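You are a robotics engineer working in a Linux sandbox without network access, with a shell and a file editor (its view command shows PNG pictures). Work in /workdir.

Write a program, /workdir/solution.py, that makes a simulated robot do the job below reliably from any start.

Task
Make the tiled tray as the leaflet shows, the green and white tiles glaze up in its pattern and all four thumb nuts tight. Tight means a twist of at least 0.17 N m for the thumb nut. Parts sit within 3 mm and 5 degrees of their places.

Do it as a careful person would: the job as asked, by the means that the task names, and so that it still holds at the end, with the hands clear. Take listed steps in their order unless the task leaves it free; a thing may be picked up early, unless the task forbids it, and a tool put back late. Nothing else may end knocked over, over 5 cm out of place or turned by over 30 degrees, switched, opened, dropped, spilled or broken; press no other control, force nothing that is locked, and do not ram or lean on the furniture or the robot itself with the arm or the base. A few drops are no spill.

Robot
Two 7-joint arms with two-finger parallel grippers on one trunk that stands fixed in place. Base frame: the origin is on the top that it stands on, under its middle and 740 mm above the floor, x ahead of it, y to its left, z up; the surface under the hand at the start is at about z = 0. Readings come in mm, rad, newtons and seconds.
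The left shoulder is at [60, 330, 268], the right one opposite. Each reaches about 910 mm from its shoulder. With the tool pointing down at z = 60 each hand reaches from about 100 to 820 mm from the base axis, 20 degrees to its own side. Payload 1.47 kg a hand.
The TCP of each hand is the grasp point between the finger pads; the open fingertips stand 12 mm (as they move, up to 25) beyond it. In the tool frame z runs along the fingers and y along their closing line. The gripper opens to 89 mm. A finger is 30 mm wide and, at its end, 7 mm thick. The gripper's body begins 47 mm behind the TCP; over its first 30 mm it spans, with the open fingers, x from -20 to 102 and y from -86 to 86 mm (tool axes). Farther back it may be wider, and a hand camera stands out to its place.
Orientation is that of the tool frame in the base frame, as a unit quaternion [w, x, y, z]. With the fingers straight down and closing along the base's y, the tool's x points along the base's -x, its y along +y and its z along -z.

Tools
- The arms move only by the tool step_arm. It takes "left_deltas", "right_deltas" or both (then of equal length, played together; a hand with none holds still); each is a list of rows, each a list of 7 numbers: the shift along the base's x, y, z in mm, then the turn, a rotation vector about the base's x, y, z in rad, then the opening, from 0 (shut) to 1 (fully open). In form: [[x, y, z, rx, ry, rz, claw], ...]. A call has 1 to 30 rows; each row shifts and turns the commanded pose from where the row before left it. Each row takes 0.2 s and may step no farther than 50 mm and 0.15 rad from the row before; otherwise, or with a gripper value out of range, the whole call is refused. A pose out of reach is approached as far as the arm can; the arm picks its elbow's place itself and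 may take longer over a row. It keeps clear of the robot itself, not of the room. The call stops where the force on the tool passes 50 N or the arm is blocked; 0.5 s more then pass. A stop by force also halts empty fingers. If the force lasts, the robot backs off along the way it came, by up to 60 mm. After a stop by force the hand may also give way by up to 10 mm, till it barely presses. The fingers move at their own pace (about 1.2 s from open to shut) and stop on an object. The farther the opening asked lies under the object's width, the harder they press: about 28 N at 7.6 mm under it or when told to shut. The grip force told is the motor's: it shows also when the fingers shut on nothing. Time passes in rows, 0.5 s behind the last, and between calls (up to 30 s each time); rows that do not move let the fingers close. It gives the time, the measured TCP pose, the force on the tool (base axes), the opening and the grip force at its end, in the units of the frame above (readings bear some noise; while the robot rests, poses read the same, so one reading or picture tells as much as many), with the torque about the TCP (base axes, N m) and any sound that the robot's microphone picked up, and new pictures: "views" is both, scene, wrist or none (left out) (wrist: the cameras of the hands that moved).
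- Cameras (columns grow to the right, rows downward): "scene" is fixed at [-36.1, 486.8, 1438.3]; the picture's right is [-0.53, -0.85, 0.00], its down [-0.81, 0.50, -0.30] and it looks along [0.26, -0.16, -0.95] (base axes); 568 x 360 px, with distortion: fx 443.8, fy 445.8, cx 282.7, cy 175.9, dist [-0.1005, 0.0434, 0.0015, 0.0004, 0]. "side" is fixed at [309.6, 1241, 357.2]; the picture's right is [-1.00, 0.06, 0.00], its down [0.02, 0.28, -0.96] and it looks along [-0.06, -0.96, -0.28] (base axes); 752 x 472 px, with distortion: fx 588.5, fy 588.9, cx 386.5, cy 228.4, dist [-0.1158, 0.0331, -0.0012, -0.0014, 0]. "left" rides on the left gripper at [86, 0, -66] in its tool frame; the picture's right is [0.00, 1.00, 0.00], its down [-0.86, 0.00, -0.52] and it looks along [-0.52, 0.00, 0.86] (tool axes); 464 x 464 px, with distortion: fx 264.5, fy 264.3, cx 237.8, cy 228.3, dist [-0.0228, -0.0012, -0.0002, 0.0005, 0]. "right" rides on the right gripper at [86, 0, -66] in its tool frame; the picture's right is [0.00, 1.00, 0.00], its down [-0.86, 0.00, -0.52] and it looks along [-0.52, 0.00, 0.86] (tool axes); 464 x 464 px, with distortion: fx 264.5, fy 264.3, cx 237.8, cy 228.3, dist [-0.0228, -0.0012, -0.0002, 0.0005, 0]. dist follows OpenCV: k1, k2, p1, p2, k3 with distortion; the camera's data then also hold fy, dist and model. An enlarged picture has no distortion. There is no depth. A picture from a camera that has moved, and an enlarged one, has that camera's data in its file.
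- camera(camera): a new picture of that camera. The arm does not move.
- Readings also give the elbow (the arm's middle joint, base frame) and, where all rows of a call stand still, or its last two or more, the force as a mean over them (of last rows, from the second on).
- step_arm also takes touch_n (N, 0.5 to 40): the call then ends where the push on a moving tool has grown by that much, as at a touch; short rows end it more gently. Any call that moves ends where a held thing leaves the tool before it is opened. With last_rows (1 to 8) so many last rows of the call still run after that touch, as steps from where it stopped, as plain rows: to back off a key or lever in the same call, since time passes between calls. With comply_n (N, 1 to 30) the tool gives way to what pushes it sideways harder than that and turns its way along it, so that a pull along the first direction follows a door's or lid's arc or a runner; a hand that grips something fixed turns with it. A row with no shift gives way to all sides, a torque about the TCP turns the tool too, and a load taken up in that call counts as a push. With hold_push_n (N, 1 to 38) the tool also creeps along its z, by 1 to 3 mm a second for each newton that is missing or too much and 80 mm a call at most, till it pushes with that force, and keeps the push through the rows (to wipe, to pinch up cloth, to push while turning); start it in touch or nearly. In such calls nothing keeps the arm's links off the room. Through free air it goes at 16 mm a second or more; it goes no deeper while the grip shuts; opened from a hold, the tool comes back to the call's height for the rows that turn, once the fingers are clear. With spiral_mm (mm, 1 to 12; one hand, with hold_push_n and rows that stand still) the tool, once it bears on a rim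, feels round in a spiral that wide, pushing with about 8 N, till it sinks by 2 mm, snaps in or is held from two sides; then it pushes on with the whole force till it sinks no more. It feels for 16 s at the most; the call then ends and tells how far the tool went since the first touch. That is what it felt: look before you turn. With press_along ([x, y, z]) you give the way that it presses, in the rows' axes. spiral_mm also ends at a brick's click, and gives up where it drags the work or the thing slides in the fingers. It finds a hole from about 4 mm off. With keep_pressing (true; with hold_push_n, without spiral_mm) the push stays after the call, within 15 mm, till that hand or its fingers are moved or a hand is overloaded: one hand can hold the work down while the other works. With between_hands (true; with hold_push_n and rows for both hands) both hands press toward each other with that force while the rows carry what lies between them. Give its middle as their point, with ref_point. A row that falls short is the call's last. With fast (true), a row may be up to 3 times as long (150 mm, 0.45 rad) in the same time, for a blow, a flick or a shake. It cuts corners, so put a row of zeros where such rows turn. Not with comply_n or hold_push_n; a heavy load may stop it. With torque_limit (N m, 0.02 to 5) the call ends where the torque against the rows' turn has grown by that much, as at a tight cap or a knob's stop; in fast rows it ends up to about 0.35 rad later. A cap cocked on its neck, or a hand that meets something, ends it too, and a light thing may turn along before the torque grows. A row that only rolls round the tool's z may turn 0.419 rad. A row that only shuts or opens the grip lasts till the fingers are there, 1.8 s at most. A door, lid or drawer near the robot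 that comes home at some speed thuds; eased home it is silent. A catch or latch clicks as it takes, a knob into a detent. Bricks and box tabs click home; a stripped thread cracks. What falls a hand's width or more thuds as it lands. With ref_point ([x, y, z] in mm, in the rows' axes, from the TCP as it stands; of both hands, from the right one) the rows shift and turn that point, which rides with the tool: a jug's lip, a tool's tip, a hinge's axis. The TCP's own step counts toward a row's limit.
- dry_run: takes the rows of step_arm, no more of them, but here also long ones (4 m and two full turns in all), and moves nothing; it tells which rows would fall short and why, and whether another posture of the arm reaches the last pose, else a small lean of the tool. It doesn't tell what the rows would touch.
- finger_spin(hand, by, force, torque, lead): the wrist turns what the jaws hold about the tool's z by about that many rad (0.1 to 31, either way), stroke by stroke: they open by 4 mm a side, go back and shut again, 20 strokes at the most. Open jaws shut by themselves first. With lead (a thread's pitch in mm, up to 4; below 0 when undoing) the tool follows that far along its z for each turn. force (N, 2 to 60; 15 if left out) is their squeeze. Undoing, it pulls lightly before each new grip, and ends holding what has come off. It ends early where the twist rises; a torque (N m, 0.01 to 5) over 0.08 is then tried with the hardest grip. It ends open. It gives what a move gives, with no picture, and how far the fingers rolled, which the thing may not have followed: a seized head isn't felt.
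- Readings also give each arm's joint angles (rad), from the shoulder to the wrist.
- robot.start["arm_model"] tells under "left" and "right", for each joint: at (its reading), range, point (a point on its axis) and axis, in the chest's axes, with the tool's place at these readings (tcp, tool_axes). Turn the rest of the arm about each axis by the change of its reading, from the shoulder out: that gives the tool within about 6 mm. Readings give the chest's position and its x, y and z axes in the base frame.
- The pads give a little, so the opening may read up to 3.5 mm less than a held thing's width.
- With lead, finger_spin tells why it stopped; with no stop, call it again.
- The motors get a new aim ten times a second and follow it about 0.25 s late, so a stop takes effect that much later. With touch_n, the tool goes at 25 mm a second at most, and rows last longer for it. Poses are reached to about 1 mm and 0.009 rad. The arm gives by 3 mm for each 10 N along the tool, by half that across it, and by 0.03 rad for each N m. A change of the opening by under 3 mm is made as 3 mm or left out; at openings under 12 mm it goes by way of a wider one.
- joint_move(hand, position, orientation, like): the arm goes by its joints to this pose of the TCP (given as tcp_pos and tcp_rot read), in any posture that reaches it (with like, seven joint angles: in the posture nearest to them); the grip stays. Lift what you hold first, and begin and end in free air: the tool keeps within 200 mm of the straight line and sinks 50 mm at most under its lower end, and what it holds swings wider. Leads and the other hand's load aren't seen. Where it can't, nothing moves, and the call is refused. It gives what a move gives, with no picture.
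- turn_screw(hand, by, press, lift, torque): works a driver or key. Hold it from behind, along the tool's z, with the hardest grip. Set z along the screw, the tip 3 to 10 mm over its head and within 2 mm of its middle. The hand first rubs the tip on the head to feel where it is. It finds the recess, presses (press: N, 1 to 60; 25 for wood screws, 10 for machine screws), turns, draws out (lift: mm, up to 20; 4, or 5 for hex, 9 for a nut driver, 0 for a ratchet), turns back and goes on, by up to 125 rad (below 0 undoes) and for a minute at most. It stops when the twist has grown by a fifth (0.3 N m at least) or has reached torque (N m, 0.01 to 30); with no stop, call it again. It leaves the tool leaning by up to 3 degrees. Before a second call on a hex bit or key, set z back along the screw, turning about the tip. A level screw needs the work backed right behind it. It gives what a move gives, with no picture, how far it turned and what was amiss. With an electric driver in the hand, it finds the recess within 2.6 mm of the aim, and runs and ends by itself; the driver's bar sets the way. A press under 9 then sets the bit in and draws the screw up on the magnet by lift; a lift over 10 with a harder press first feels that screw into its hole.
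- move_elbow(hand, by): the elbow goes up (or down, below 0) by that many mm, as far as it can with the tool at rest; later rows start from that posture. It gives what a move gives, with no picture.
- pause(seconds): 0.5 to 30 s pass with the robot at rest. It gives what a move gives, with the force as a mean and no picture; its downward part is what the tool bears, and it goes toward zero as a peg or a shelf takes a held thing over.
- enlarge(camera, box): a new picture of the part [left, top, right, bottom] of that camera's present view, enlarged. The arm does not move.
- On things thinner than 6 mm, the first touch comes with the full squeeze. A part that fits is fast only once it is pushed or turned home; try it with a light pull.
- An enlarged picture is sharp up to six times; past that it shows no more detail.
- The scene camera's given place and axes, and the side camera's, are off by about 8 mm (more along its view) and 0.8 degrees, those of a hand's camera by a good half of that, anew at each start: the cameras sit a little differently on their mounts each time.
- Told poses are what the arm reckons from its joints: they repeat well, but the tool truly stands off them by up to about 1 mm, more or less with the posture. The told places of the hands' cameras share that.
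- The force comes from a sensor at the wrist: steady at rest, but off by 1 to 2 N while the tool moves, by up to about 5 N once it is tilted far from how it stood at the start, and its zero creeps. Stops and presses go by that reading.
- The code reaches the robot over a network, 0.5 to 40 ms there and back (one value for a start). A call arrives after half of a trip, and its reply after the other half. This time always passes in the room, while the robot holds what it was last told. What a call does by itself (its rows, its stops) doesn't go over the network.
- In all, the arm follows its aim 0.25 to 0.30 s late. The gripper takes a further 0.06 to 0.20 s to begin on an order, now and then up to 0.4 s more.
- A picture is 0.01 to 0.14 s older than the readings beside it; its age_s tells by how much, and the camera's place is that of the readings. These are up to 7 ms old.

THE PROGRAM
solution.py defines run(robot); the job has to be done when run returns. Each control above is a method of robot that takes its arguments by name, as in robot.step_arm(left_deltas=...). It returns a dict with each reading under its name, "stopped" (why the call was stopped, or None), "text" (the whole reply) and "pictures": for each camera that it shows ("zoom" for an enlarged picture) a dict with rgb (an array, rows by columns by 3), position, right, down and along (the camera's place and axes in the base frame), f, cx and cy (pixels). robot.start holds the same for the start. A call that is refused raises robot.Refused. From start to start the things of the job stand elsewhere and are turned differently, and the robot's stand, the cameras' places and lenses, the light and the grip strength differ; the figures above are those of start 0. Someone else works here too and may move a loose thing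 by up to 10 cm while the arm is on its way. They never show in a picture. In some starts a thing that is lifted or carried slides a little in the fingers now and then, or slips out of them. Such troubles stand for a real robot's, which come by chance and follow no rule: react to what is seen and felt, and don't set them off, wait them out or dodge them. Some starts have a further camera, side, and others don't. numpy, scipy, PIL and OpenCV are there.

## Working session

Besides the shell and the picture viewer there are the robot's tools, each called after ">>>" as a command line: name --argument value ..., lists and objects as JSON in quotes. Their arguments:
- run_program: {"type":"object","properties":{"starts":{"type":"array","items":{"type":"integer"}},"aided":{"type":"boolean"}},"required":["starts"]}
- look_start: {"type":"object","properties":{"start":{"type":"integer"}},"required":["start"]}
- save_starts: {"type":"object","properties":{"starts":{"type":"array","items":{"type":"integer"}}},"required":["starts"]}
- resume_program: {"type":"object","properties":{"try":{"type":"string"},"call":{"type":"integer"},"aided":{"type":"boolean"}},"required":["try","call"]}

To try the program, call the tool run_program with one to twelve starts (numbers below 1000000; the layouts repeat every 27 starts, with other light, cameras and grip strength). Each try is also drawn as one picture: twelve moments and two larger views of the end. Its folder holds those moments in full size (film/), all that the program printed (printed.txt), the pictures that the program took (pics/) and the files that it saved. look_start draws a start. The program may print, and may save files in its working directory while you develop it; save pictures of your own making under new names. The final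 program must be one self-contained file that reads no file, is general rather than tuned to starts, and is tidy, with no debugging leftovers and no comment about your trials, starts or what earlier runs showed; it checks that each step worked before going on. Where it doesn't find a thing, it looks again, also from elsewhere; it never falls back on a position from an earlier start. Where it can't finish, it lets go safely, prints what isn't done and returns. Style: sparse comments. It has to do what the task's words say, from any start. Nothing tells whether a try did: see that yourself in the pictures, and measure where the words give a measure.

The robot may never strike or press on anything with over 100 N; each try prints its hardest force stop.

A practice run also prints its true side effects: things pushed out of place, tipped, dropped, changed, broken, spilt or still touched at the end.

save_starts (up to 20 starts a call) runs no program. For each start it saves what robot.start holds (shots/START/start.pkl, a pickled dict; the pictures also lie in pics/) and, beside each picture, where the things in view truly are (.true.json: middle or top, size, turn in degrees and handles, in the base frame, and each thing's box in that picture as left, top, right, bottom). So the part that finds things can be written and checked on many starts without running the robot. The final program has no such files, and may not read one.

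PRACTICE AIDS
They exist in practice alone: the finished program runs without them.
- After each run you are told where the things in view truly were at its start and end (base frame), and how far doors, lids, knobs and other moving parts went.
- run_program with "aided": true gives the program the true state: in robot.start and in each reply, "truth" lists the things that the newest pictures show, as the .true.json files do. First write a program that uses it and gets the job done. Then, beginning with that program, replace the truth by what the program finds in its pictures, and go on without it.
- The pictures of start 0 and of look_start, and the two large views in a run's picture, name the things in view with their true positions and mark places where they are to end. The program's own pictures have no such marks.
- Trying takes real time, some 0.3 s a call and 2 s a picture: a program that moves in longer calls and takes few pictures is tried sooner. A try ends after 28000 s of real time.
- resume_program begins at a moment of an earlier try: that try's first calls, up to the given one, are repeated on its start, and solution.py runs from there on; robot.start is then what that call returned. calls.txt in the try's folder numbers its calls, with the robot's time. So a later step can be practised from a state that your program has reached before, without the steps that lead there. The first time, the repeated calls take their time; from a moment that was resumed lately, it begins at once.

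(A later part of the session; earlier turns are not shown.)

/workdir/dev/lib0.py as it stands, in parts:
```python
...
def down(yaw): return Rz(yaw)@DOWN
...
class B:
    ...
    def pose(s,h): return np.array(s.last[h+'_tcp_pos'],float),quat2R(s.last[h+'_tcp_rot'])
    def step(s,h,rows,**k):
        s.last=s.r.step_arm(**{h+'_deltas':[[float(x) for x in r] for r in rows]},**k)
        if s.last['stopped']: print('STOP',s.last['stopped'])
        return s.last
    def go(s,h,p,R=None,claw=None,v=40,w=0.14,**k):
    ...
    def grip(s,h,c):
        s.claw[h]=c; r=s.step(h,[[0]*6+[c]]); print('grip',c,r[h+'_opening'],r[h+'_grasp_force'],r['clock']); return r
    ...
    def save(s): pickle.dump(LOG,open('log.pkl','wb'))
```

>>> run_program --starts '[13]' --aided true

```text
start 13: the program ran to its end; ended at 59 s after 74 calls; force stops 0; side effects: none; picture: runs/005_start13/film.png
truly, at the start (base frame, mm): tray board middle [357.0, -133.0, 19.0], turned 104.0 degrees; long rail middle [199.0, -352.0, 10.0], turned 88.0 degrees; short rail middle [514.0, -534.0, 10.0], turned 90.0 degrees; long rail middle [241.0, -453.0, 10.0], turned -91.0 degrees; short rail middle [391.0, -637.0, 10.0], turned 55.0 degrees; white tile middle [428.0, 162.0, 17.0], turned 2.0 degrees; white tile middle [229.0, 247.0, 17.0], turned 4.0 degrees; green tile middle [240.0, 83.0, 17.0], turned 4.0 degrees; green tile middle [235.0, 165.0, 17.0], turned 4.0 degrees; green tile middle [431.0, 80.0, 17.0], turned 2.0 degrees; green tile middle [425.0, 244.0, 17.0], turned 2.0 degrees; thumb nut middle [519.0, -157.0, 8.0], turned -63.0 degrees; thumb nut middle [511.0, -234.0, 8.0], turned 109.0 degrees; thumb nut middle [152.0, -337.0, 8.0], turned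 116.0 degrees; thumb nut middle [423.0, -345.0, 8.0], turned -17.0 degrees; leaflet middle [668.0, -146.0, 133.0], turned -88.0 degrees
truly, at the end (base frame, mm): tray board middle [357.0, -133.0, 19.0], turned 104.0 degrees; long rail middle [199.0, -352.0, 10.0], turned 88.0 degrees; short rail middle [514.0, -534.0, 10.0], turned 90.0 degrees; long rail middle [241.0, -453.0, 10.0], turned -91.0 degrees; short rail middle [391.0, -637.0, 10.0], turned 55.0 degrees; white tile middle [428.0, 162.0, 17.0], turned 2.0 degrees; white tile middle [229.0, 247.0, 17.0], turned 4.0 degrees; green tile middle [240.0, 83.0, 17.0], turned 4.0 degrees; green tile middle [235.0, 165.0, 17.0], turned 4.0 degrees; green tile middle [431.0, 80.0, 17.0], turned 2.0 degrees; green tile middle [425.0, 244.0, 17.0], turned 2.0 degrees; thumb nut middle [519.0, -157.0, 8.0], turned -63.0 degrees; thumb nut middle [511.0, -234.0, 8.0], turned 109.0 degrees; thumb nut middle [152.0, -337.0, 8.0], turned 116.0 degrees; thumb nut middle [423.0, -345.0, 8.0], turned -17.0 degrees; tile rest middle [428.0, 162.0, 6.0], turned -88.0 degrees
9, -487.9, 519.1]
right joints allow a turn about the tool's z of: [6.283, -0.873]
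chest position: [-0.1, -0.0, 268.0]
chest axes: [[1.0, 0.0, 0.0], [0.0, 1.0, 0.0], [0.0, 0.0, 1.0]]
real 31.14026641845703
go right [ 467.3 -219.9  120. ] err [ 0.9 -0.3  0.2] [-0.0025  0.0037  0.0024] t 28.6 open 88.8 F [0.1, 0.2, 0.2]
go right [ 467.3 -219.9   70. ] err [-0.6  1.3 -0.3] [0.     0.     0.0024] t 29.6 open 88.8 F [-0.2, 0.0, 0.1]
go right [ 467.3 -219.9  120. ] err [-0.3 -0.5  0.3] [ 0.0002 -0.002   0.0001] t 30.8 open 88.8 F [-0.6, 0.3, 0.1]
go right [ 423 -345  120] err [-0.2 -0.2  0. ] [ 0.004  0.002 -0.004] t 32.3 open 88.8 F [0.0, 0.0, 0.5]
go right [ 423 -345   50] err [ 0.5 -0.1 -0.6] [-0.004  0.002  0.   ] t 33.2 open 88.8 F [-0.3, 0.0, 0.3]
go right [ 423 -345  120] err [ 0.1  0.9 -0.1] [-0.004 -0.006  0.   ] t 34.3 open 88.8 F [-0.8, 0.1, 0.2]
go right [ 241 -453  120] err [-0.7 -0.7  0.5] [ 0.0028 -0.0029  0.0005] t 37.5 open 88.8 F [0.3, -0.3, -0.2]
go right [ 241 -453   60] err [-0.2  0.   0.2] [ 0.0042 -0.0015  0.0005] t 38.5 open 88.8 F [-0.4, -0.1, 0.4]
go right [ 300 -560   70] err [ 0.2  0.  -1. ] [-0.002 -0.008  0.004] t 41.8 open 88.8 F [-0.3, -0.1, 0.2]
go right [ 514 -600   60] err [-0.7 -1.1  1.2] [0.002 0.    0.   ] t 44.4 open 88.8 F [-0.1, -0.1, 0.3]
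grip 0.7 62.2 0.2 46.4
grip 0.55 48.8 0.1 47.6
grip 0.3 26.6 0.1 49.1
grip 0.2 18.1 0.0 50.1
grip 0 0.0 19.0 51.3
go left [235 165 200] err [0.7 0.2 0.7] [-0.0039 -0.0021  0.0002] t 54.0 open 88.8 F [0.0, -0.3, 0.1]
go left [235 165  70] err [0.3 0.5 0.7] [0.0039 0.0021 0.0022] t 55.4 open 88.8 F [-0.3, -0.3, 0.0]
go left [428 162  70] err [-1.5  0.  -0.8] [-0.0051 -0.0024  0.0002] t 58.4 open 88.8 F [0.0, -0.5, 0.2]
{'stopped': None, 'text': "left hand would fall short: row 1, 2 (row 1: the arm would meet the robot's body; short by 89.0 mm and 0.0 rad; no clear posture reaches the last pose from here)", 'left hand would fall short': "row 1, 2 (row 1: the arm would meet the robot's body; short by 89.0 mm and 0.0 rad; no clear posture reaches the last pose from here)", 'pictures': {}}
left hand would fall short: row 1 (row 1: the arm would meet the robot's body; short by 35.0 mm and 0.0 rad; no clear posture reaches the last pose from here)
every row is in reach
left hand would fall short: row 1 (row 1: joint 7 at its end (1 is at the shoulder); short by 227.0 mm and 0.0 rad; no clear posture reaches the last pose from here)
every row is in reach
real 69.36053943634033 1.079981803894043
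```

```bash
cd /workdir; ls runs/005_start13; head -60 runs/005_start13/printed.txt | cut -c1-420; cat > dev/show.py <<'E'
import sys,pickle,numpy as np,cv2
from PIL import Image
def sheet(ims,cols,sc=1,out='/workdir/dev/a.png'):
    ims=[Image.fromarray(i) for i in ims]
    ims=[i.resize((int(i.width*sc),int(i.height*sc)),Image.LANCZOS) for i in ims]
    w=max(i.width for i in ims);h=max(i.height for i in ims)
    rows=(len(ims)+cols-1)//cols
    M=Image.new('RGB',(w*cols,h*rows))
    for k,i in enumerate(ims): M.paste(i,((k%cols)*w,(k//cols)*h))
    M.save(out)
if __name__=='__main__':
    L=pickle.load(open(sys.argv[1],'rb'))
    cols,sc=int(sys.argv[2]),float(sys.argv[3])
    ims=[]
    for a in sys.argv[4:]:
        for i in (range(*map(int,a.split(':'))) if ':' in a else [int(a)]):
            if i>=len(L): break
            im=L[i]['rgb'].copy(); cv2.putText(im,f"{i} {L[i]['tag']}",(3,15),0,0.5,(0,0,255),1); ims.append(im)
    sheet(ims,cols,sc)
E
python3 dev/show.py runs/005_start13/log.pkl 4 1 16:32
```

```text
calls.txt
film
film.png
log.pkl
pics
printed.txt
solution.py
go left [350 350 250] err [-0.4  0.6 -0.5] [-0.002  0.    -0.002] t 2.8 open 88.8 F [0.0, -0.1, 0.0]
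go right [ 327. -133.  200.] err [ 0.  -0.7 -0.1] [-0.004 -0.002  0.   ] t 4.8 open 88.8 F [0.0, -0.6, 0.4]
[1.408, -0.586, -0.696, 2.534, -0.41, 1.114, -2.152]
go right [ 335.8 -111.8  200. ] err [0.61 0.39 0.4 ] [0.0008 0.0018 0.0014] t 7.7 open 88.8 F [-0.2, -0.5, 0.0]
[1.304, -0.443, -0.586, 2.48, -0.276, 1.054, -1.456]
go right [ 357. -103.  200.] err [-0.1 -0.1 -0.9] [ 0.      0.     -0.0028] t 10.6 open 88.8 F [-0.2, -0.2, 0.4]
[1.159, -0.326, -0.476, 2.421, -0.173, 1.019, -0.773]
go right [357. -63. 250.] err [0.2 0.3 0.8] [ 0.     -0.0028  0.0014] t 12.9 open 88.8 F [0.1, 0.2, 0.0]
[1.194, -0.274, -0.421, 2.234, -0.122, 1.161, -0.737]
go right [ 378.2 -111.8  200. ] err [-0.21 -0.91 -0.9 ] [0.0011 0.0026 0.0031] t 15.8 open 88.8 F [-0.4, -0.1, 0.5]
[1.059, -0.274, -0.436, 2.384, -0.134, 1.011, -0.08]
go right [314.6 -90.6 150. ] err [-0.87 -0.43 -0.1 ] [ 0.0029 -0.0034  0.0058] t 19.9 open 88.8 F [-0.2, -0.2, 0.2]
[1.319, -0.353, -0.557, 2.585, -0.241, 0.871, -1.415]
go right [ 367. -133.  200.] err [0.3 0.6 0.3] [-0.004  0.    -0.006] t 23.0 open 88.8 F [0.0, -0.2, 0.1]
[1.408, -0.45, -0.768, 2.435, -0.354, 1.07, -2.269]
go right [ 334.  -152.3  200. ] err [ 0.28 -0.22 -0.4 ] [ 0.0038  0.0014 -0.004 ] t 25.9 open 88.8 F [-0.4, 0.0, 0.4]
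[1.475, -0.677, -0.799, 2.539, -0.508, 1.164, -2.82]
['stopped', 'text', 'taken', 'truth', 'pictures']
clock: 25.9
left_tcp_pos: [349.6, 350.6, 249.5]
left_tcp_rot: [0.0, 0.0, 1.0, 0.0]
left_contact_force: [0.0, -0.1, 0.1]
left_torque: [0.04, -0.02, 0.0]
left_opening: 88.8
left_grasp_force: 0.1
left_joint angles: [0.223, -0.668, -0.241, 2.545, -0.155, 1.255, -3.061]
left_elbow: [-75.2, 373.9, 530.0]
right_tcp_pos: [334.3, -152.5, 199.6]
right_tcp_rot: [0.0, -0.34, 0.94, 0.002]
right_contact_force: [-0.4, 0.0, 0.4]
right_torque: [0.01, -0.05, -0.01]
right_opening: 88.8
right_grasp_force: 0.0
right_joint angles: [1.475, -0.677, -0.799, 2.539, -0.508, 1.164, -2.82]
right_elbow: [82.9, -487.9, 519.1]
right joints allow a turn about the tool's z of: [6.283, -0.873]
chest position: [-0.1, -0.0, 268.0]
chest axes: [[1.0, 0.0, 0.0], [0.0, 1.0, 0.0], [0.0, 0.0, 1.0]]
real 31.14026641845703
go right [ 467.3 -219.9  120. ] err [ 0.9 -0.3  0.2] [-0.0025  0.0037  0.0024] t 28.6 open 88.8 F [0.1, 0.2, 0.2]
go right [ 467.3 -219.9   70. ] err [-0.6  1.3 -0.3] [0.     0.     0.0024] t 29.6 open 88.8 F [-0.2, 0.0, 0.1]
go right [ 467.3 -219.9  120. ] err [-0.3 -0.5  0.3] [ 0.0002 -0.002   0.0001] t 30.8 open 88.8 F [-0.6, 0.3, 0.1]
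go right [ 423 -345  120] err [-0.2 -0.2  0. ] [ 0.004  0.002 -0.004] t 32.3 open 88.8 F [0.0, 0.0, 0.5]
go right [ 423 -345   50] err [ 0.5 -0.1 -0.6] [-0.004  0.002  0.   ] t 33.2 open 88.8 F [-0.3, 0.0, 0.3]
go right [ 423 -345  120] err [ 0.1  0.9 -0.1] [-0.004 -0.006  0.   ] t 34.3 open 88.8 F [-0.8, 0.1, 0.2]
go right [ 241 -453  120] err [-0.7 -0.7  0.5] [ 0.0028 -0.0029  0.0005] t 37.5 open 88.8 F [0.3, -0.3, -0.2]
go right [ 241 -453   60] err [-0.2  0.   0.2] [ 0.0042 -0.0015  0.0005] t 38.5 open 88.8 F [-0.4, -0.1, 0.4]
go right [ 300 -560   70] err [ 0.2  0.  -1. ] [-0.002 -0.008  0.004] t 41.8 open 88.8 F [-0.3, -0.1, 0.2]
go right [ 514 -600   60] err [-0.7 -1.1  1.2] [0.002 0.    0.   ] t 44.4 open 88.8 F [-0.1, -0.1, 0.3]
grip 0.7 62.2 0.2 46.4
grip 0.55 48.8 0.1 47.6
grip 0.3 26.6 0.1 49.1
grip 0.2 18.1 0.0 50.1
grip 0 0.0 19.0 51.3
go left [235 165 200] err [0.7 0.2 0.7] [-0.0039 -0.0021  0.0002] t 54.0 open 88.8 F [0.0, -0.3, 0.1]
go left [235 165  70] err [0.3 0.5 0.7] [0.0039 0.0021 0.0022] t 55.4 open 88.8 F [-0.3, -0.3, 0.0]
go left [428 162  70] err [-1.5  0.  -0.8] [-0.0051 -0.0024  0.0002] t 58.4 open 88.8 F [0.0, -0.5, 0.2]
{'stopped': None, 'text': "left hand would fall short: row 1, 2 (row 1: the arm would meet the robot's body; short by 89.0 mm and 0.0 rad; no clear posture reaches the last pose from here)", 'left hand would fall short': "row 1, 2 (row 1: the arm would meet the robot's body; short by 89.0 mm and 0.0 rad; no clear posture reaches the last pose from here)", 'pictures': {}}
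left hand would fall short: row 1 (row 1: the arm would meet the robot's body; short by 35.0 mm and 0.0 rad; no clear posture reaches the last pose from here)
every row is in reach
```

View /workdir/dev/a.png

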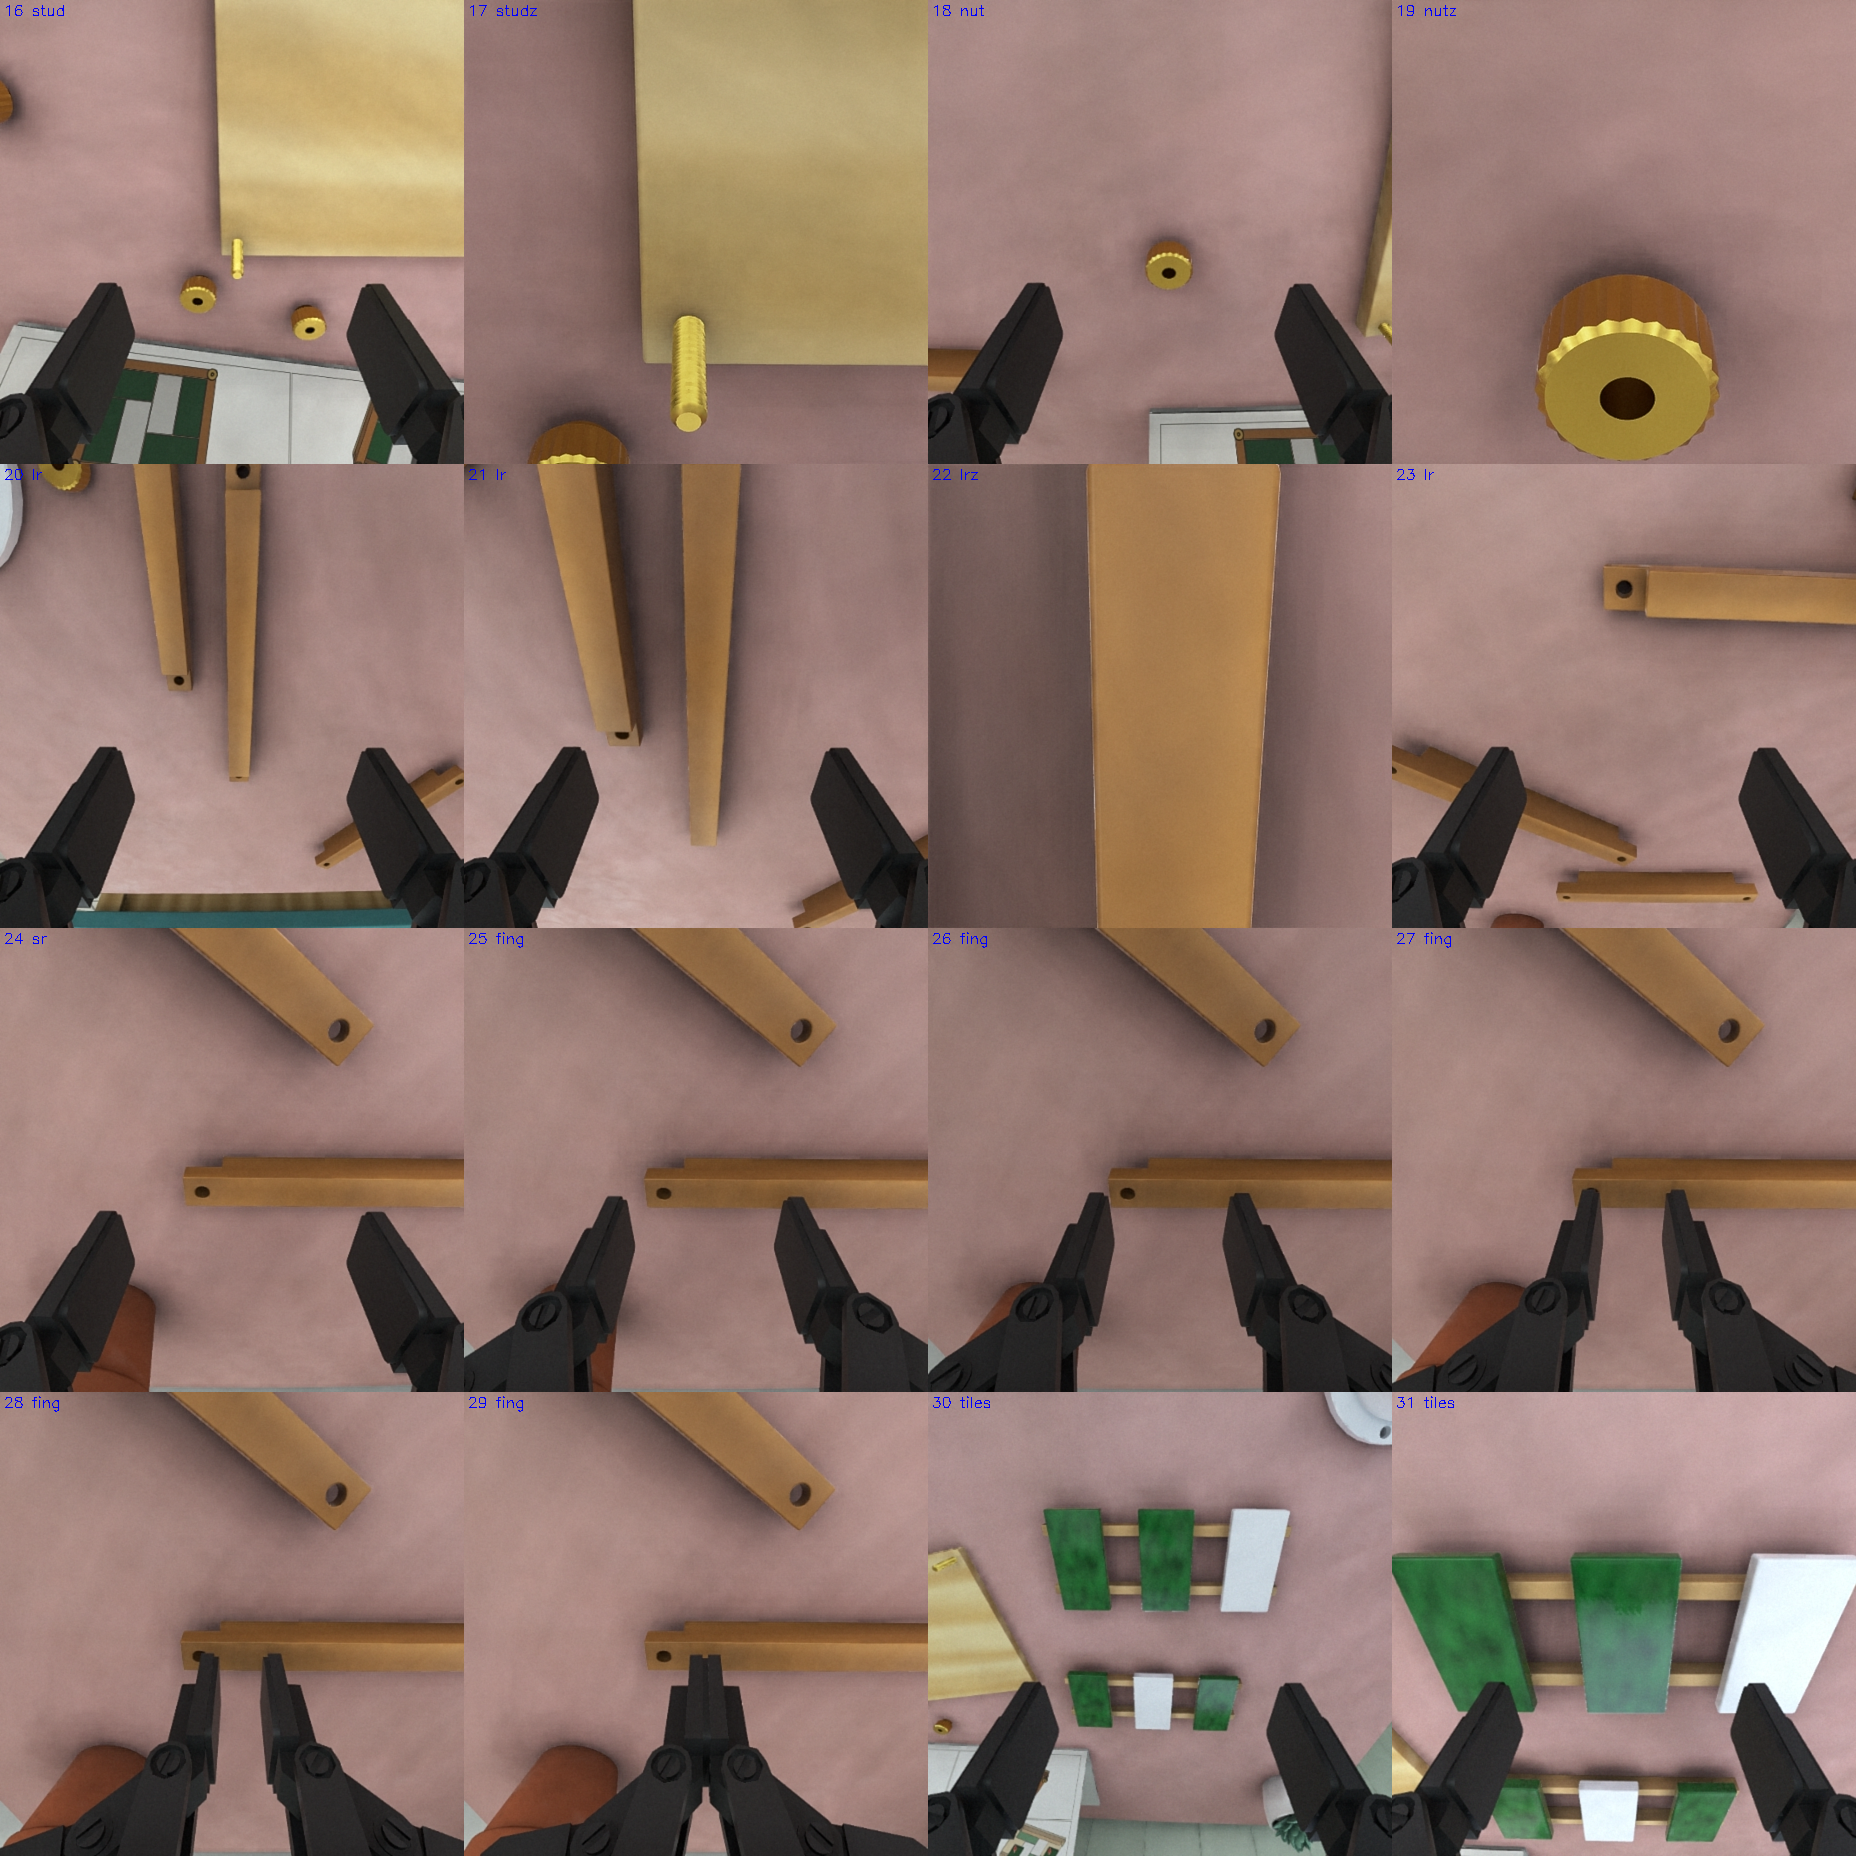

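```bash
cd /workdir; cat > dev/e2.py <<'E'
def run(robot):
    b=B(robot); t=time.time(); D=np.radians; h='right'
    b.go('left',[350,350,250])
    b.go(h,[340,-400,100],down(0))
    def rel(d,n=1,**k):
        p0,R0=b.pose(h); r=b.step(h,[list(np.array(d+[0]*(6-len(d)))/n)+[b.claw[h]]]*n,**k); p1,R1=b.pose(h)
        print('rel',d,n,'->',np.round(p1-p0,2),'p',p1,r[h+'_tcp_rot'],r['clock'],r[h+'_contact_force'])
    for d in ([0,0,0],[0,0,0],[.2,0,0],[.2,0,0],[.5,0,0],[1,0,0],[-1,0,0],[0,.5,0],[0,-.5,0],[0,0,.5],[0,0,-.5],[3,0,0],[-3,0,0],[0,0,-5],[0,0,5],[0,0,-10],[0,0,10],[0,0,-10],[0,0,10],[0,0,-30],[0,0,30],[0,0,-30],[0,0,30],[0,0,0,0,0,.004],[0,0,0,0,0,.004],[0,0,0,0,0,-.008],[0,0,0,.004,0,0]):
        rel(d)
    rel([0,0,-20],10); rel([0,0,20],10);rel([0,0,-20],10,touch_n=3); rel([0,0,20],10)
    for i in range(10): rel([0,0,-2])
    for c in (1,.8,.62,.55,.35,.24,.2,0):
        b.grip(h,c); b.go(h,[340,-400,30],down(0))
        rel([0,0,-21],30,touch_n=3); print(b.last[h+'_opening'])
        r=robot.pause(seconds=.5); print('  ',r[h+'_contact_force'],r[h+'_torque'],r[h+'_tcp_pos'])
        b.go(h,[340,-400,30])
    print(b.last['text'])
    print('real',time.time()-t)
E
cat dev/lib0.py dev/e2.py > solution.py; python3 - <<'E'
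import pickle,numpy as np
L=pickle.load(open('/workdir/runs/005_start13/log.pkl','rb'))
np.set_printoptions(precision=4,suppress=True,linewidth=200)
for p in L[:16:3]+L[30:33]:
    t,R=p['tcp']; C=np.array([p['right'],p['down'],p['along']]).T
    print(R.T@(p['position']-t),(R.T@C).T.ravel())
for i in (17,19,22): print({k:v for k,v in L[i].items() if k in('f','cx','cy','box','fy','dist')},L[i]['rgb'].shape)
import cv2,scipy; print(cv2.__version__,scipy.__version__,np.__version__)
E
pip list 2>/dev/null | head -30
```

```text
[ 85.8654   0.5309 -67.3745] [ 0.      1.      0.0012 -0.8556  0.0006 -0.5176 -0.5177 -0.001   0.8556]
[ 85.8967  -0.1473 -67.2412] [ 0.0026  1.      0.0002 -0.8548  0.0024 -0.519  -0.519   0.0012  0.8547]
[ 85.6989   0.9111 -67.1979] [ 0.0006  1.      0.0017 -0.8548  0.0014 -0.519  -0.519  -0.0012  0.8548]
[ 86.3339   0.3736 -67.9944] [-0.0004  1.     -0.0028 -0.8552 -0.0017 -0.5182 -0.5182  0.0022  0.8553]
[ 85.906    0.6166 -67.004 ] [ 0.001   1.      0.0013 -0.8555  0.0015 -0.5177 -0.5177 -0.0007  0.8555]
[ 85.4759   1.0843 -67.4128] [-0.0021  1.      0.0024 -0.8569 -0.0004 -0.5153 -0.5154 -0.0032  0.857 ]
[ 87.2876  -0.257  -67.5619] [ 0.0004  1.      0.0014 -0.8557  0.0012 -0.5175 -0.5176 -0.001   0.8557]
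[ 87.1602   0.138  -67.1384] [-0.0007  1.      0.001  -0.8558 -0.0001 -0.5174 -0.5174 -0.0013  0.8558]
[ 86.8471  -0.461  -67.6451] [-0.001   0.9999 -0.0002 -0.8551 -0.0009 -0.5185 -0.5186 -0.0003  0.8551]
{'f': 762.9, 'cx': 225.7, 'cy': 285.2, 'box': [160, 130, 320, 290]} (464, 464, 3)
{'f': 1019.4, 'cx': 223.5, 'cy': 225.1, 'box': [180, 170, 300, 290]} (464, 464, 3)
{'f': 849.2, 'cx': 225.1, 'cy': 748.3, 'box': [170, 0, 310, 140]} (464, 464, 3)
4.12.0 1.16.1 2.3.5
```

>>> run_program --starts '[13]'

```text
start 13: the program ran to its end; ended at 99 s after 83 calls; force stops 0; side effects: none; picture: runs/006_start13/film.png
truly, at the start (base frame, mm): tray board middle [357.0, -133.0, 19.0], turned 104.0 degrees; long rail middle [199.0, -352.0, 10.0], turned 88.0 degrees; short rail middle [514.0, -534.0, 10.0], turned 90.0 degrees; long rail middle [241.0, -453.0, 10.0], turned -91.0 degrees; short rail middle [391.0, -637.0, 10.0], turned 55.0 degrees; white tile middle [428.0, 162.0, 17.0], turned 2.0 degrees; white tile middle [229.0, 247.0, 17.0], turned 4.0 degrees; green tile middle [240.0, 83.0, 17.0], turned 4.0 degrees; green tile middle [235.0, 165.0, 17.0], turned 4.0 degrees; green tile middle [431.0, 80.0, 17.0], turned 2.0 degrees; green tile middle [425.0, 244.0, 17.0], turned 2.0 degrees; thumb nut middle [519.0, -157.0, 8.0], turned -63.0 degrees; thumb nut middle [511.0, -234.0, 8.0], turned 109.0 degrees; thumb nut middle [152.0, -337.0, 8.0], turned 116.0 degrees; thumb nut middle [423.0, -345.0, 8.0], turned -17.0 degrees; leaflet middle [668.0, -146.0, 133.0], turned -88.0 degrees
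truly, at the end (base frame, mm): tray board middle [357.0, -133.0, 19.0], turned 104.0 degrees; long rail middle [199.0, -352.0, 10.0], turned 88.0 degrees; short rail middle [514.0, -534.0, 10.0], turned 90.0 degrees; long rail middle [241.0, -453.0, 10.0], turned -91.0 degrees; short rail middle [391.0, -637.0, 10.0], turned 55.0 degrees; white tile middle [428.0, 162.0, 17.0], turned 2.0 degrees; white tile middle [229.0, 247.0, 17.0], turned 4.0 degrees; green tile middle [240.0, 83.0, 17.0], turned 4.0 degrees; green tile middle [235.0, 165.0, 17.0], turned 4.0 degrees; green tile middle [431.0, 80.0, 17.0], turned 2.0 degrees; green tile middle [425.0, 244.0, 17.0], turned 2.0 degrees; thumb nut middle [519.0, -157.0, 8.0], turned -63.0 degrees; thumb nut middle [511.0, -234.0, 8.0], turned 109.0 degrees; thumb nut middle [152.0, -337.0, 8.0], turned 116.0 degrees; thumb nut middle [423.0, -345.0, 8.0], turned -17.0 degrees; tile rest middle [428.0, 162.0, 6.0], turned -88.0 degrees
-0.1]
grip 0.24 20.7 0.0 81.8
go right [ 340 -400   30] err [-0.1 -0.1  0.1] [ 0.    -0.002  0.004] t 82.6 open 20.7 F [-0.4, -0.6, 0.1]
STOP stopped in row 8 (right hand): the force on the tool changed by as much as was asked; the commanded pose now lies on the row's line, as far along as the tool got
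rel [0, 0, -21] 30 -> [ 0.1 -0.3 -4.7] p [ 340.  -400.4   25.4] [0.001, -0.002, 1.0, 0.0] 84.8 [-0.3, -0.1, 0.4]
20.7
   [-0.4, -0.1, 0.5] [0.01, -0.05, 0.0] [339.9, -400.3, 25.4]
go right [ 340 -400   30] err [-0.1  1.   0.4] [0. 0. 0.] t 86.6 open 20.7 F [0.0, -0.1, 0.1]
grip 0.2 18.1 0.2 87.9
go right [ 340 -400   30] err [-0.2 -0.2  0.2] [ 0.    -0.002 -0.006] t 88.7 open 18.1 F [-0.2, -0.1, 0.1]
STOP stopped in row 9 (right hand): the force on the tool changed by as much as was asked; the commanded pose now lies on the row's line, as far along as the tool got
rel [0, 0, -21] 30 -> [ 0.3 -0.6 -4.7] p [ 340.1 -400.8   25.5] [0.001, 0.003, 1.0, 0.0] 91.0 [-0.1, -0.1, 0.4]
18.1
   [0.0, -0.3, 0.2] [0.03, 0.01, 0.0] [340.0, -400.6, 25.5]
go right [ 340 -400   30] err [-0.1  0.8 -0.5] [0. 0. 0.] t 92.8 open 18.1 F [-0.1, -0.2, -0.2]
grip 0 0.0 18.7 94.0
go right [ 340 -400   30] err [ 0.   0.6 -0.2] [ 0.    -0.002  0.004] t 94.8 open 0.0 F [0.0, -0.2, 0.1]
STOP stopped in row 10 (right hand): the force on the tool changed by as much as was asked; the commanded pose now lies on the row's line, as far along as the tool got
rel [0, 0, -21] 30 -> [ 0.2 -1.  -5.3] p [ 340.2 -400.4   24.5] [0.001, -0.002, 1.0, 0.0] 97.3 [0.0, -0.1, 0.4]
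0.0
   [0.0, 0.0, 0.0] [-0.01, 0.01, 0.0] [340.1, -400.3, 24.5]
go right [ 340 -400   30] err [0.1 0.1 0.3] [0. 0. 0.] t 99.1 open 0.0 F [-0.4, -0.5, 0.4]
clock: 99.1
left_tcp_pos: [350.2, 350.8, 250.0]
left_tcp_rot: [0.0, 0.0, 1.0, 0.0]
left_contact_force: [0.2, -0.6, 0.6]
left_torque: [0.11, 0.01, 0.0]
left_opening: 88.8
left_grasp_force: 0.0
left_joint angles: [0.222, -0.667, -0.239, 2.541, -0.155, 1.257, -3.061]
left_elbow: [-75.1, 372.9, 530.1]
right_tcp_pos: [340.1, -399.9, 30.3]
right_tcp_rot: [0.001, -0.002, 1.0, 0.0]
right_contact_force: [-0.4, -0.5, 0.4]
right_torque: [0.08, -0.05, -0.01]
right_opening: 0.0
right_grasp_force: 18.8
right_joint angles: [1.023, -0.641, -1.484, 2.805, -1.084, 0.737, -2.634]
right_elbow: [15.0, -504.0, 505.9]
right joints allow a turn about the tool's z of: [6.283, -0.524]
chest position: [-0.1, -0.0, 268.0]
chest axes: [[1.0, 0.0, 0.0], [0.0, 1.0, 0.0], [0.0, 0.0, 1.0]]
real 80.27431178092957
```

```bash
cd /workdir; cat $(ls -d runs/* | tail -1)/printed.txt | cut -c1-200 | grep -v '^left_\|^chest'
```

```text
go left [350 350 250] err [-0.1  1.4 -0.1] [-0.004 -0.002 -0.002] t 2.6 open 88.8 F [0.1, -0.1, 0.2]
go right [ 340 -400  100] err [-0.7  0.   0.3] [ 0.    -0.002  0.   ] t 4.4 open 88.8 F [-0.3, -0.1, 0.0]
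rel [0, 0, 0] 1 -> [ 0.5 -0.2  0.4] p [ 339.8 -400.2  100.7] [0.0, 0.0, 1.0, -0.001] 5.2 [-0.3, -0.2, 0.4]
rel [0, 0, 0] 1 -> [0.  0.1 0. ] p [ 339.8 -400.1  100.7] [0.0, 0.0, 1.0, -0.001] 6.0 [-0.3, -0.2, 0.3]
rel [0.2, 0, 0] 1 -> [0. 0. 0.] p [ 339.8 -400.1  100.7] [0.0, 0.0, 1.0, -0.001] 6.8 [-0.4, -0.2, 0.3]
rel [0.2, 0, 0] 1 -> [0. 0. 0.] p [ 339.8 -400.1  100.7] [0.0, 0.0, 1.0, -0.001] 7.5 [-0.4, -0.2, 0.3]
rel [0.5, 0, 0] 1 -> [ 1.2 -0.3 -0.2] p [ 341.  -400.4  100.5] [0.0, 0.001, 1.0, -0.001] 8.3 [-0.6, -0.3, 0.2]
rel [1, 0, 0] 1 -> [ 0.7 -0.2 -0.1] p [ 341.7 -400.6  100.4] [0.0, 0.0, 1.0, -0.001] 9.1 [-0.4, -0.1, 0.1]
rel [-1, 0, 0] 1 -> [-0.9  0.2  0. ] p [ 340.8 -400.4  100.4] [0.0, 0.0, 1.0, -0.001] 9.9 [-0.2, -0.2, 0.3]
rel [0, 0.5, 0] 1 -> [0.4 1.1 0. ] p [ 341.2 -399.3  100.4] [0.0, 0.0, 1.0, -0.001] 10.7 [-0.1, 0.2, 0.6]
rel [0, -0.5, 0] 1 -> [-0.3 -1.1 -0.1] p [ 340.9 -400.4  100.3] [0.0, 0.0, 1.0, -0.001] 11.4 [-0.1, -0.1, 0.4]
rel [0, 0, 0.5] 1 -> [0.1 0.1 0.1] p [ 341.  -400.3  100.4] [0.0, 0.0, 1.0, -0.001] 12.2 [0.0, -0.1, 0.2]
rel [0, 0, -0.5] 1 -> [ 0.   0.  -0.1] p [ 341.  -400.3  100.3] [0.0, 0.0, 1.0, -0.001] 13.0 [-0.1, -0.1, 0.4]
rel [3, 0, 0] 1 -> [ 2.6  0.1 -0.1] p [ 343.6 -400.2  100.2] [0.0, 0.0, 1.0, 0.0] 13.8 [-0.3, -0.3, 0.2]
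rel [-3, 0, 0] 1 -> [-3.   0.2  0.1] p [ 340.6 -400.   100.3] [0.001, 0.0, 1.0, -0.001] 14.6 [0.2, -0.1, 0.4]
rel [0, 0, -5] 1 -> [ 0.2  0.1 -5.2] p [ 340.8 -399.9   95.1] [0.0, 0.0, 1.0, 0.0] 15.3 [0.2, -0.3, 0.6]
rel [0, 0, 5] 1 -> [-0.3 -0.2  5. ] p [ 340.5 -400.1  100.1] [0.001, 0.0, 1.0, -0.001] 16.1 [-0.5, -0.5, 0.2]
rel [0, 0, -10] 1 -> [ -0.2   0.5 -10.1] p [ 340.3 -399.6   90. ] [0.0, 0.0, 1.0, 0.0] 16.9 [-0.2, -0.3, 0.5]
rel [0, 0, 10] 1 -> [ 0.2 -0.2 10.3] p [ 340.5 -399.8  100.3] [0.001, 0.0, 1.0, -0.001] 17.7 [0.0, -0.4, -0.1]
rel [0, 0, -10] 1 -> [  0.2  -0.3 -10. ] p [ 340.7 -400.1   90.3] [0.0, 0.0, 1.0, 0.0] 18.5 [-0.3, -0.3, 0.6]
rel [0, 0, 10] 1 -> [-0.2  0.1  9.5] p [ 340.5 -400.    99.8] [0.001, 0.0, 1.0, -0.001] 19.2 [-0.1, -0.3, 0.2]
rel [0, 0, -30] 1 -> [  0.    0.3 -29.7] p [ 340.5 -399.7   70.1] [-0.001, 0.0, 1.0, -0.001] 20.0 [0.1, 0.0, 0.3]
rel [0, 0, 30] 1 -> [-0.2 -0.4 30. ] p [ 340.3 -400.1  100.1] [0.002, 0.001, 1.0, -0.001] 20.8 [-0.2, -0.3, 0.0]
rel [0, 0, -30] 1 -> [ -0.3  -0.1 -29.8] p [ 340.  -400.2   70.3] [-0.001, 0.0, 1.0, 0.0] 21.6 [-0.1, 0.1, 0.5]
rel [0, 0, 30] 1 -> [ 0.6  0.1 29.8] p [ 340.6 -400.1  100.1] [0.001, 0.0, 1.0, -0.001] 22.4 [0.0, 0.0, -0.2]
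rel [0, 0, 0, 0, 0, 0.004] 1 -> [-0.1  0.   0. ] p [ 340.5 -400.1  100.1] [0.0, 0.0, 1.0, -0.001] 23.1 [-0.2, -0.2, -0.1]
rel [0, 0, 0, 0, 0, 0.004] 1 -> [-0.1  0.  -0.1] p [ 340.4 -400.1  100. ] [0.0, -0.004, 1.0, -0.001] 23.9 [-0.2, 0.0, 0.0]
rel [0, 0, 0, 0, 0, -0.008] 1 -> [0.1 0.1 0.1] p [ 340.5 -400.   100.1] [0.0, 0.001, 1.0, -0.001] 24.7 [0.0, -0.3, -0.1]
rel [0, 0, 0, 0.004, 0, 0] 1 -> [ 0.  -0.1 -0.1] p [ 340.5 -400.1  100. ] [0.0, 0.0, 1.0, -0.001] 25.5 [-0.3, -0.1, 0.0]
rel [0, 0, -20] 10 -> [  0.2   0.1 -20.1] p [ 340.7 -400.    79.9] [0.0, 0.0, 1.0, -0.001] 28.1 [-0.2, -0.3, 0.8]
rel [0, 0, 20] 10 -> [ 0.5  0.  20. ] p [ 341.2 -400.    99.9] [0.001, 0.0, 1.0, -0.001] 30.6 [-0.5, -0.3, 0.5]
rel [0, 0, -20] 10 -> [ -0.6   0.1 -19.5] p [ 340.6 -399.9   80.4] [0.0, 0.0, 1.0, 0.0] 33.2 [-0.2, -0.3, 0.3]
rel [0, 0, 20] 10 -> [ 0.5  0.  19.4] p [ 341.1 -399.9   99.8] [0.001, 0.0, 1.0, -0.001] 35.8 [-0.3, -0.6, -0.1]
rel [0, 0, -2] 1 -> [-0.3  0.1 -2.1] p [ 340.8 -399.8   97.7] [0.0, 0.0, 1.0, 0.0] 36.6 [-0.1, -0.1, 0.3]
rel [0, 0, -2] 1 -> [ 0.  -0.4 -1.7] p [ 340.8 -400.2   96. ] [0.0, 0.001, 1.0, -0.001] 37.4 [0.2, -0.1, -0.1]
rel [0, 0, -2] 1 -> [-0.1  0.4 -1.6] p [ 340.7 -399.8   94.4] [0.0, 0.0, 1.0, -0.001] 38.1 [-0.2, 0.1, -0.2]
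rel [0, 0, -2] 1 -> [ 0.   0.4 -2.5] p [ 340.7 -399.4   91.9] [0.0, 0.0, 1.0, -0.001] 38.9 [-0.1, -0.2, 0.1]
rel [0, 0, -2] 1 -> [ 0.  -0.5 -2.2] p [ 340.7 -399.9   89.7] [0.0, 0.0, 1.0, -0.001] 39.7 [0.0, -0.2, 0.2]
rel [0, 0, -2] 1 -> [ 0.  -0.2 -2. ] p [ 340.7 -400.1   87.7] [0.0, 0.0, 1.0, -0.001] 40.5 [0.1, 0.0, -0.4]
rel [0, 0, -2] 1 -> [-0.2  0.1 -1.4] p [ 340.5 -400.    86.3] [0.0, 0.0, 1.0, -0.001] 41.2 [-0.1, -0.2, 0.2]
rel [0, 0, -2] 1 -> [ 0.2  0.2 -1.9] p [ 340.7 -399.8   84.4] [0.0, 0.0, 1.0, -0.001] 42.0 [-0.4, -0.4, 0.3]
rel [0, 0, -2] 1 -> [ 0.  -0.1 -2.3] p [ 340.7 -399.9   82.1] [0.0, 0.0, 1.0, 0.0] 42.8 [-0.1, -0.2, 0.3]
rel [0, 0, -2] 1 -> [ 0.  0. -2.] p [ 340.7 -399.9   80.1] [0.0, 0.0, 1.0, -0.001] 43.6 [0.0, -0.4, 0.1]
grip 1 88.8 0.1 44.4
go right [ 340 -400   30] err [ 0.1 -0.7  0.2] [ 0.006 -0.002 -0.002] t 45.4 open 88.8 F [-0.2, -0.2, 0.2]
STOP stopped in row 26 (right hand): the force on the tool changed by as much as was asked; the commanded pose now lies on the row's line, as far along as the tool got
rel [0, 0, -21] 30 -> [ -0.2   0.3 -17.5] p [ 339.9 -400.4   12.7] [0.001, 0.001, 1.0, 0.003] 51.2 [-0.4, -0.2, 0.6]
88.8
   [-0.4, -0.4, 0.5] [0.03, -0.05, 0.0] [339.9, -400.3, 12.7]
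go right [ 340 -400   30] err [-0.3  0.4  0.5] [-0.    -0.002  0.002] t 53.0 open 88.8 F [-0.3, 0.1, 0.1]
grip 0.8 70.7 0.2 54.2
go right [ 340 -400   30] err [0.8 0.1 0.5] [-0.002 -0.002  0.   ] t 55.0 open 70.7 F [-0.6, 0.1, 0.3]
STOP stopped in row 18 (right hand): the force on the tool changed by as much as was asked; the commanded pose now lies on the row's line, as far along as the tool got
rel [0, 0, -21] 30 -> [ -0.5  -0.6 -11.7] p [ 340.3 -400.5   18.8] [0.001, 0.0, 1.0, -0.001] 59.0 [-0.3, 0.4, 0.6]
70.7
   [-0.6, 0.0, 0.5] [0.0, -0.09, -0.01] [340.2, -400.5, 18.8]
go right [ 340 -400   30] err [ 0.5  0.7 -0.1] [ 0.002  0.008 -0.002] t 60.9 open 70.7 F [0.0, -0.2, 0.2]
grip 0.62 54.8 0.1 62.0
go right [ 340 -400   30] err [-0.9 -0.3 -0.2] [-0.002 -0.004  0.   ] t 62.8 open 54.8 F [0.2, -0.3, 0.2]
STOP stopped in row 13 (right hand): the force on the tool changed by as much as was asked; the commanded pose now lies on the row's line, as far along as the tool got
rel [0, 0, -21] 30 -> [ 0.  -0.2 -7.6] p [ 339.1 -400.5   22.2] [0.002, 0.001, 1.0, -0.001] 66.1 [-0.3, -0.1, 0.1]
54.8
   [-0.3, -0.2, 0.3] [0.02, -0.04, 0.0] [339.1, -400.4, 22.2]
go right [ 340 -400   30] err [0.3 0.1 0.8] [ 0.002 -0.     0.   ] t 67.9 open 54.8 F [-0.3, -0.5, 0.0]
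grip 0.55 48.8 0.0 68.9
go right [ 340 -400   30] err [ 0.4  0.  -0.1] [ 0.    -0.004 -0.002] t 69.7 open 48.8 F [-0.4, -0.4, 0.1]
STOP stopped in row 11 (right hand): the force on the tool changed by as much as was asked; the commanded pose now lies on the row's line, as far along as the tool got
rel [0, 0, -21] 30 -> [ 0.1  0.1 -6.6] p [ 340.5 -399.9   23.3] [0.002, 0.001, 1.0, 0.0] 72.4 [-0.2, -0.2, 0.0]
48.8
   [-0.2, -0.4, 0.0] [0.04, -0.03, -0.01] [340.4, -399.8, 23.3]
go right [ 340 -400   30] err [-0.7  0.5 -0.1] [0.002 0.008 0.002] t 74.3 open 48.8 F [-0.7, -0.4, -0.3]
grip 0.35 30.7 0.0 75.5
go right [ 340 -400   30] err [ 0.   1.  -0.1] [ 0.    -0.002  0.004] t 76.4 open 30.7 F [0.0, -0.2, 0.2]
STOP stopped in row 9 (right hand): the force on the tool changed by as much as was asked; the commanded pose now lies on the row's line, as far along as the tool got
rel [0, 0, -21] 30 -> [ 0.1 -0.5 -4.8] p [ 340.1 -399.5   25.1] [0.001, -0.002, 1.0, 0.0] 78.8 [0.2, 0.0, 0.8]
30.7
   [0.1, -0.1, 0.6] [0.01, 0.01, -0.01] [340.1, -399.4, 25.1]
go right [ 340 -400   30] err [-0.1 -0.1  0.2] [0. 0. 0.] t 80.6 open 30.7 F [-0.4, -0.2, -0.1]
grip 0.24 20.7 0.0 81.8
go right [ 340 -400   30] err [-0.1 -0.1  0.1] [ 0.    -0.002  0.004] t 82.6 open 20.7 F [-0.4, -0.6, 0.1]
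STOP stopped in row 8 (right hand): the force on the tool changed by as much as was asked; the commanded pose now lies on the row's line, as far along as the tool got
rel [0, 0, -21] 30 -> [ 0.1 -0.3 -4.7] p [ 340.  -400.4   25.4] [0.001, -0.002, 1.0, 0.0] 84.8 [-0.3, -0.1, 0.4]
20.7
   [-0.4, -0.1, 0.5] [0.01, -0.05, 0.0] [339.9, -400.3, 25.4]
go right [ 340 -400   30] err [-0.1  1.   0.4] [0. 0. 0.] t 86.6 open 20.7 F [0.0, -0.1, 0.1]
grip 0.2 18.1 0.2 87.9
go right [ 340 -400   30] err [-0.2 -0.2  0.2] [ 0.    -0.002 -0.006] t 88.7 open 18.1 F [-0.2, -0.1, 0.1]
STOP stopped in row 9 (right hand): the force on the tool changed by as much as was asked; the commanded pose now lies on the row's line, as far along as the tool got
rel [0, 0, -21] 30 -> [ 0.3 -0.6 -4.7] p [ 340.1 -400.8   25.5] [0.001, 0.003, 1.0, 0.0] 91.0 [-0.1, -0.1, 0.4]
18.1
   [0.0, -0.3, 0.2] [0.03, 0.01, 0.0] [340.0, -400.6, 25.5]
go right [ 340 -400   30] err [-0.1  0.8 -0.5] [0. 0. 0.] t 92.8 open 18.1 F [-0.1, -0.2, -0.2]
grip 0 0.0 18.7 94.0
go right [ 340 -400   30] err [ 0.   0.6 -0.2] [ 0.    -0.002  0.004] t 94.8 open 0.0 F [0.0, -0.2, 0.1]
STOP stopped in row 10 (right hand): the force on the tool changed by as much as was asked; the commanded pose now lies on the row's line, as far along as the tool got
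rel [0, 0, -21] 30 -> [ 0.2 -1.  -5.3] p [ 340.2 -400.4   24.5] [0.001, -0.002, 1.0, 0.0] 97.3 [0.0, -0.1, 0.4]
0.0
   [0.0, 0.0, 0.0] [-0.01, 0.01, 0.0] [340.1, -400.3, 24.5]
go right [ 340 -400   30] err [0.1 0.1 0.3] [0. 0. 0.] t 99.1 open 0.0 F [-0.4, -0.5, 0.4]
clock: 99.1
right_tcp_pos: [340.1, -399.9, 30.3]
right_tcp_rot: [0.001, -0.002, 1.0, 0.0]
right_contact_force: [-0.4, -0.5, 0.4]
right_torque: [0.08, -0.05, -0.01]
right_opening: 0.0
right_grasp_force: 18.8
right_joint angles: [1.023, -0.641, -1.484, 2.805, -1.084, 0.737, -2.634]
right_elbow: [15.0, -504.0, 505.9]
right joints allow a turn about the tool's z of: [6.283, -0.524]
real 80.27431178092957
```

```bash
cd /workdir; python3 - <<'E'
import pickle,numpy as np
exec(open('dev/lib0.py').read())
np.set_printoptions(precision=4,suppress=True,linewidth=200)
for s in (0,1,2,6,9,11,13,14,19,22):
    d=pickle.load(open(f'shots/{s}/start.pkl','rb'))
    o=[]
    for h in('left','right'):
        p=d['pictures'][h]; C=np.array([p['right'],p['down'],p['along']]).T
        a=np.arcsin(.5178); C0=np.array([[0,1,0],[-np.cos(a),0,-np.sin(a)],[-np.sin(a),0,np.cos(a)]]).T
        R=C@C0.T; t=np.array(d[h+'_tcp_pos'])
        Rm=np.array(d['arm_model'][h]['tool_axes']).T
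        o+=[(R.T@(p['position']-t)).round(1),(np.array(d['arm_model'][h]['tcp'])+[0,0,268]-t).round(1),(Rm.T@C)[0,2].round(4)]
    print(s,*o,p['cx'],p['cy'],p['dist'])
E
python3 dev/show.py runs/005_start13/log.pkl 4 0.75 1:16:2
```

```text
0 [ 87.2  -0.5 -67.7] [-0.1 -0.1  0.2] -0.5176 [ 85.8   0.9 -67.4] [0.2 0.  0.1] -0.5175 237.8 228.3 [-0.0228 -0.0012 -0.0002  0.0005  0.    ]
1 [ 87.5  -0.  -67.2] [-0.3  0.3 -0.2] -0.5165 [ 86.    0.7 -66.9] [-0.1  0.2  0. ] -0.5165 237.8 228.3 [-0.0228 -0.0012 -0.0002  0.0005  0.    ]
2 [ 87.   -0.3 -67.1] [0.1 0.2 0. ] -0.5157 [ 86.    0.6 -67.3] [0.  0.1 0.1] -0.5156 237.8 228.3 [-0.0228 -0.0012 -0.0002  0.0005  0.    ]
6 [ 87.1  -0.4 -67.7] [0.  0.2 0.3] -0.5169 [ 85.9   0.9 -67.2] [0.1 0.3 0. ] -0.5166 237.8 228.3 [-0.0228 -0.0012 -0.0002  0.0005  0.    ]
9 [ 87.2  -0.  -67.4] [-0.1  0.3  0. ] -0.5164 [ 85.8   0.7 -67. ] [0.1 0.1 0.1] -0.5164 237.8 228.3 [-0.0228 -0.0012 -0.0002  0.0005  0.    ]
11 [ 87.3  -0.5 -67.3] [ 0.1 -0.1  0. ] -0.5167 [ 85.8   0.6 -67. ] [ 0.   0.1 -0.1] -0.5164 237.8 228.3 [-0.0228 -0.0012 -0.0002  0.0005  0.    ]
13 [ 87.2  -0.5 -67.6] [-0.1  0.2  0.1] -0.5174 [ 85.9   0.5 -67.1] [0.1 0.1 0. ] -0.5174 237.8 228.3 [-0.0228 -0.0012 -0.0002  0.0005  0.    ]
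14 [ 87.4  -0.1 -67.3] [-0.5  0.  -0.2] -0.5167 [ 86.2   0.8 -67.2] [-0.1  0.2 -0.1] -0.5167 237.8 228.3 [-0.0228 -0.0012 -0.0002  0.0005  0.    ]
19 [ 87.4  -0.3 -67.7] [0.  0.  0.2] -0.5163 [ 86.    0.7 -67.2] [0.  0.1 0. ] -0.5166 237.8 228.3 [-0.0228 -0.0012 -0.0002  0.0005  0.    ]
22 [ 87.3  -0.2 -67.4] [ 0.1  0.1 -0.1] -0.5163 [ 86.    0.7 -67.1] [0.2 0.1 0.1] -0.5162 237.8 228.3 [-0.0228 -0.0012 -0.0002  0.0005  0.    ]
```

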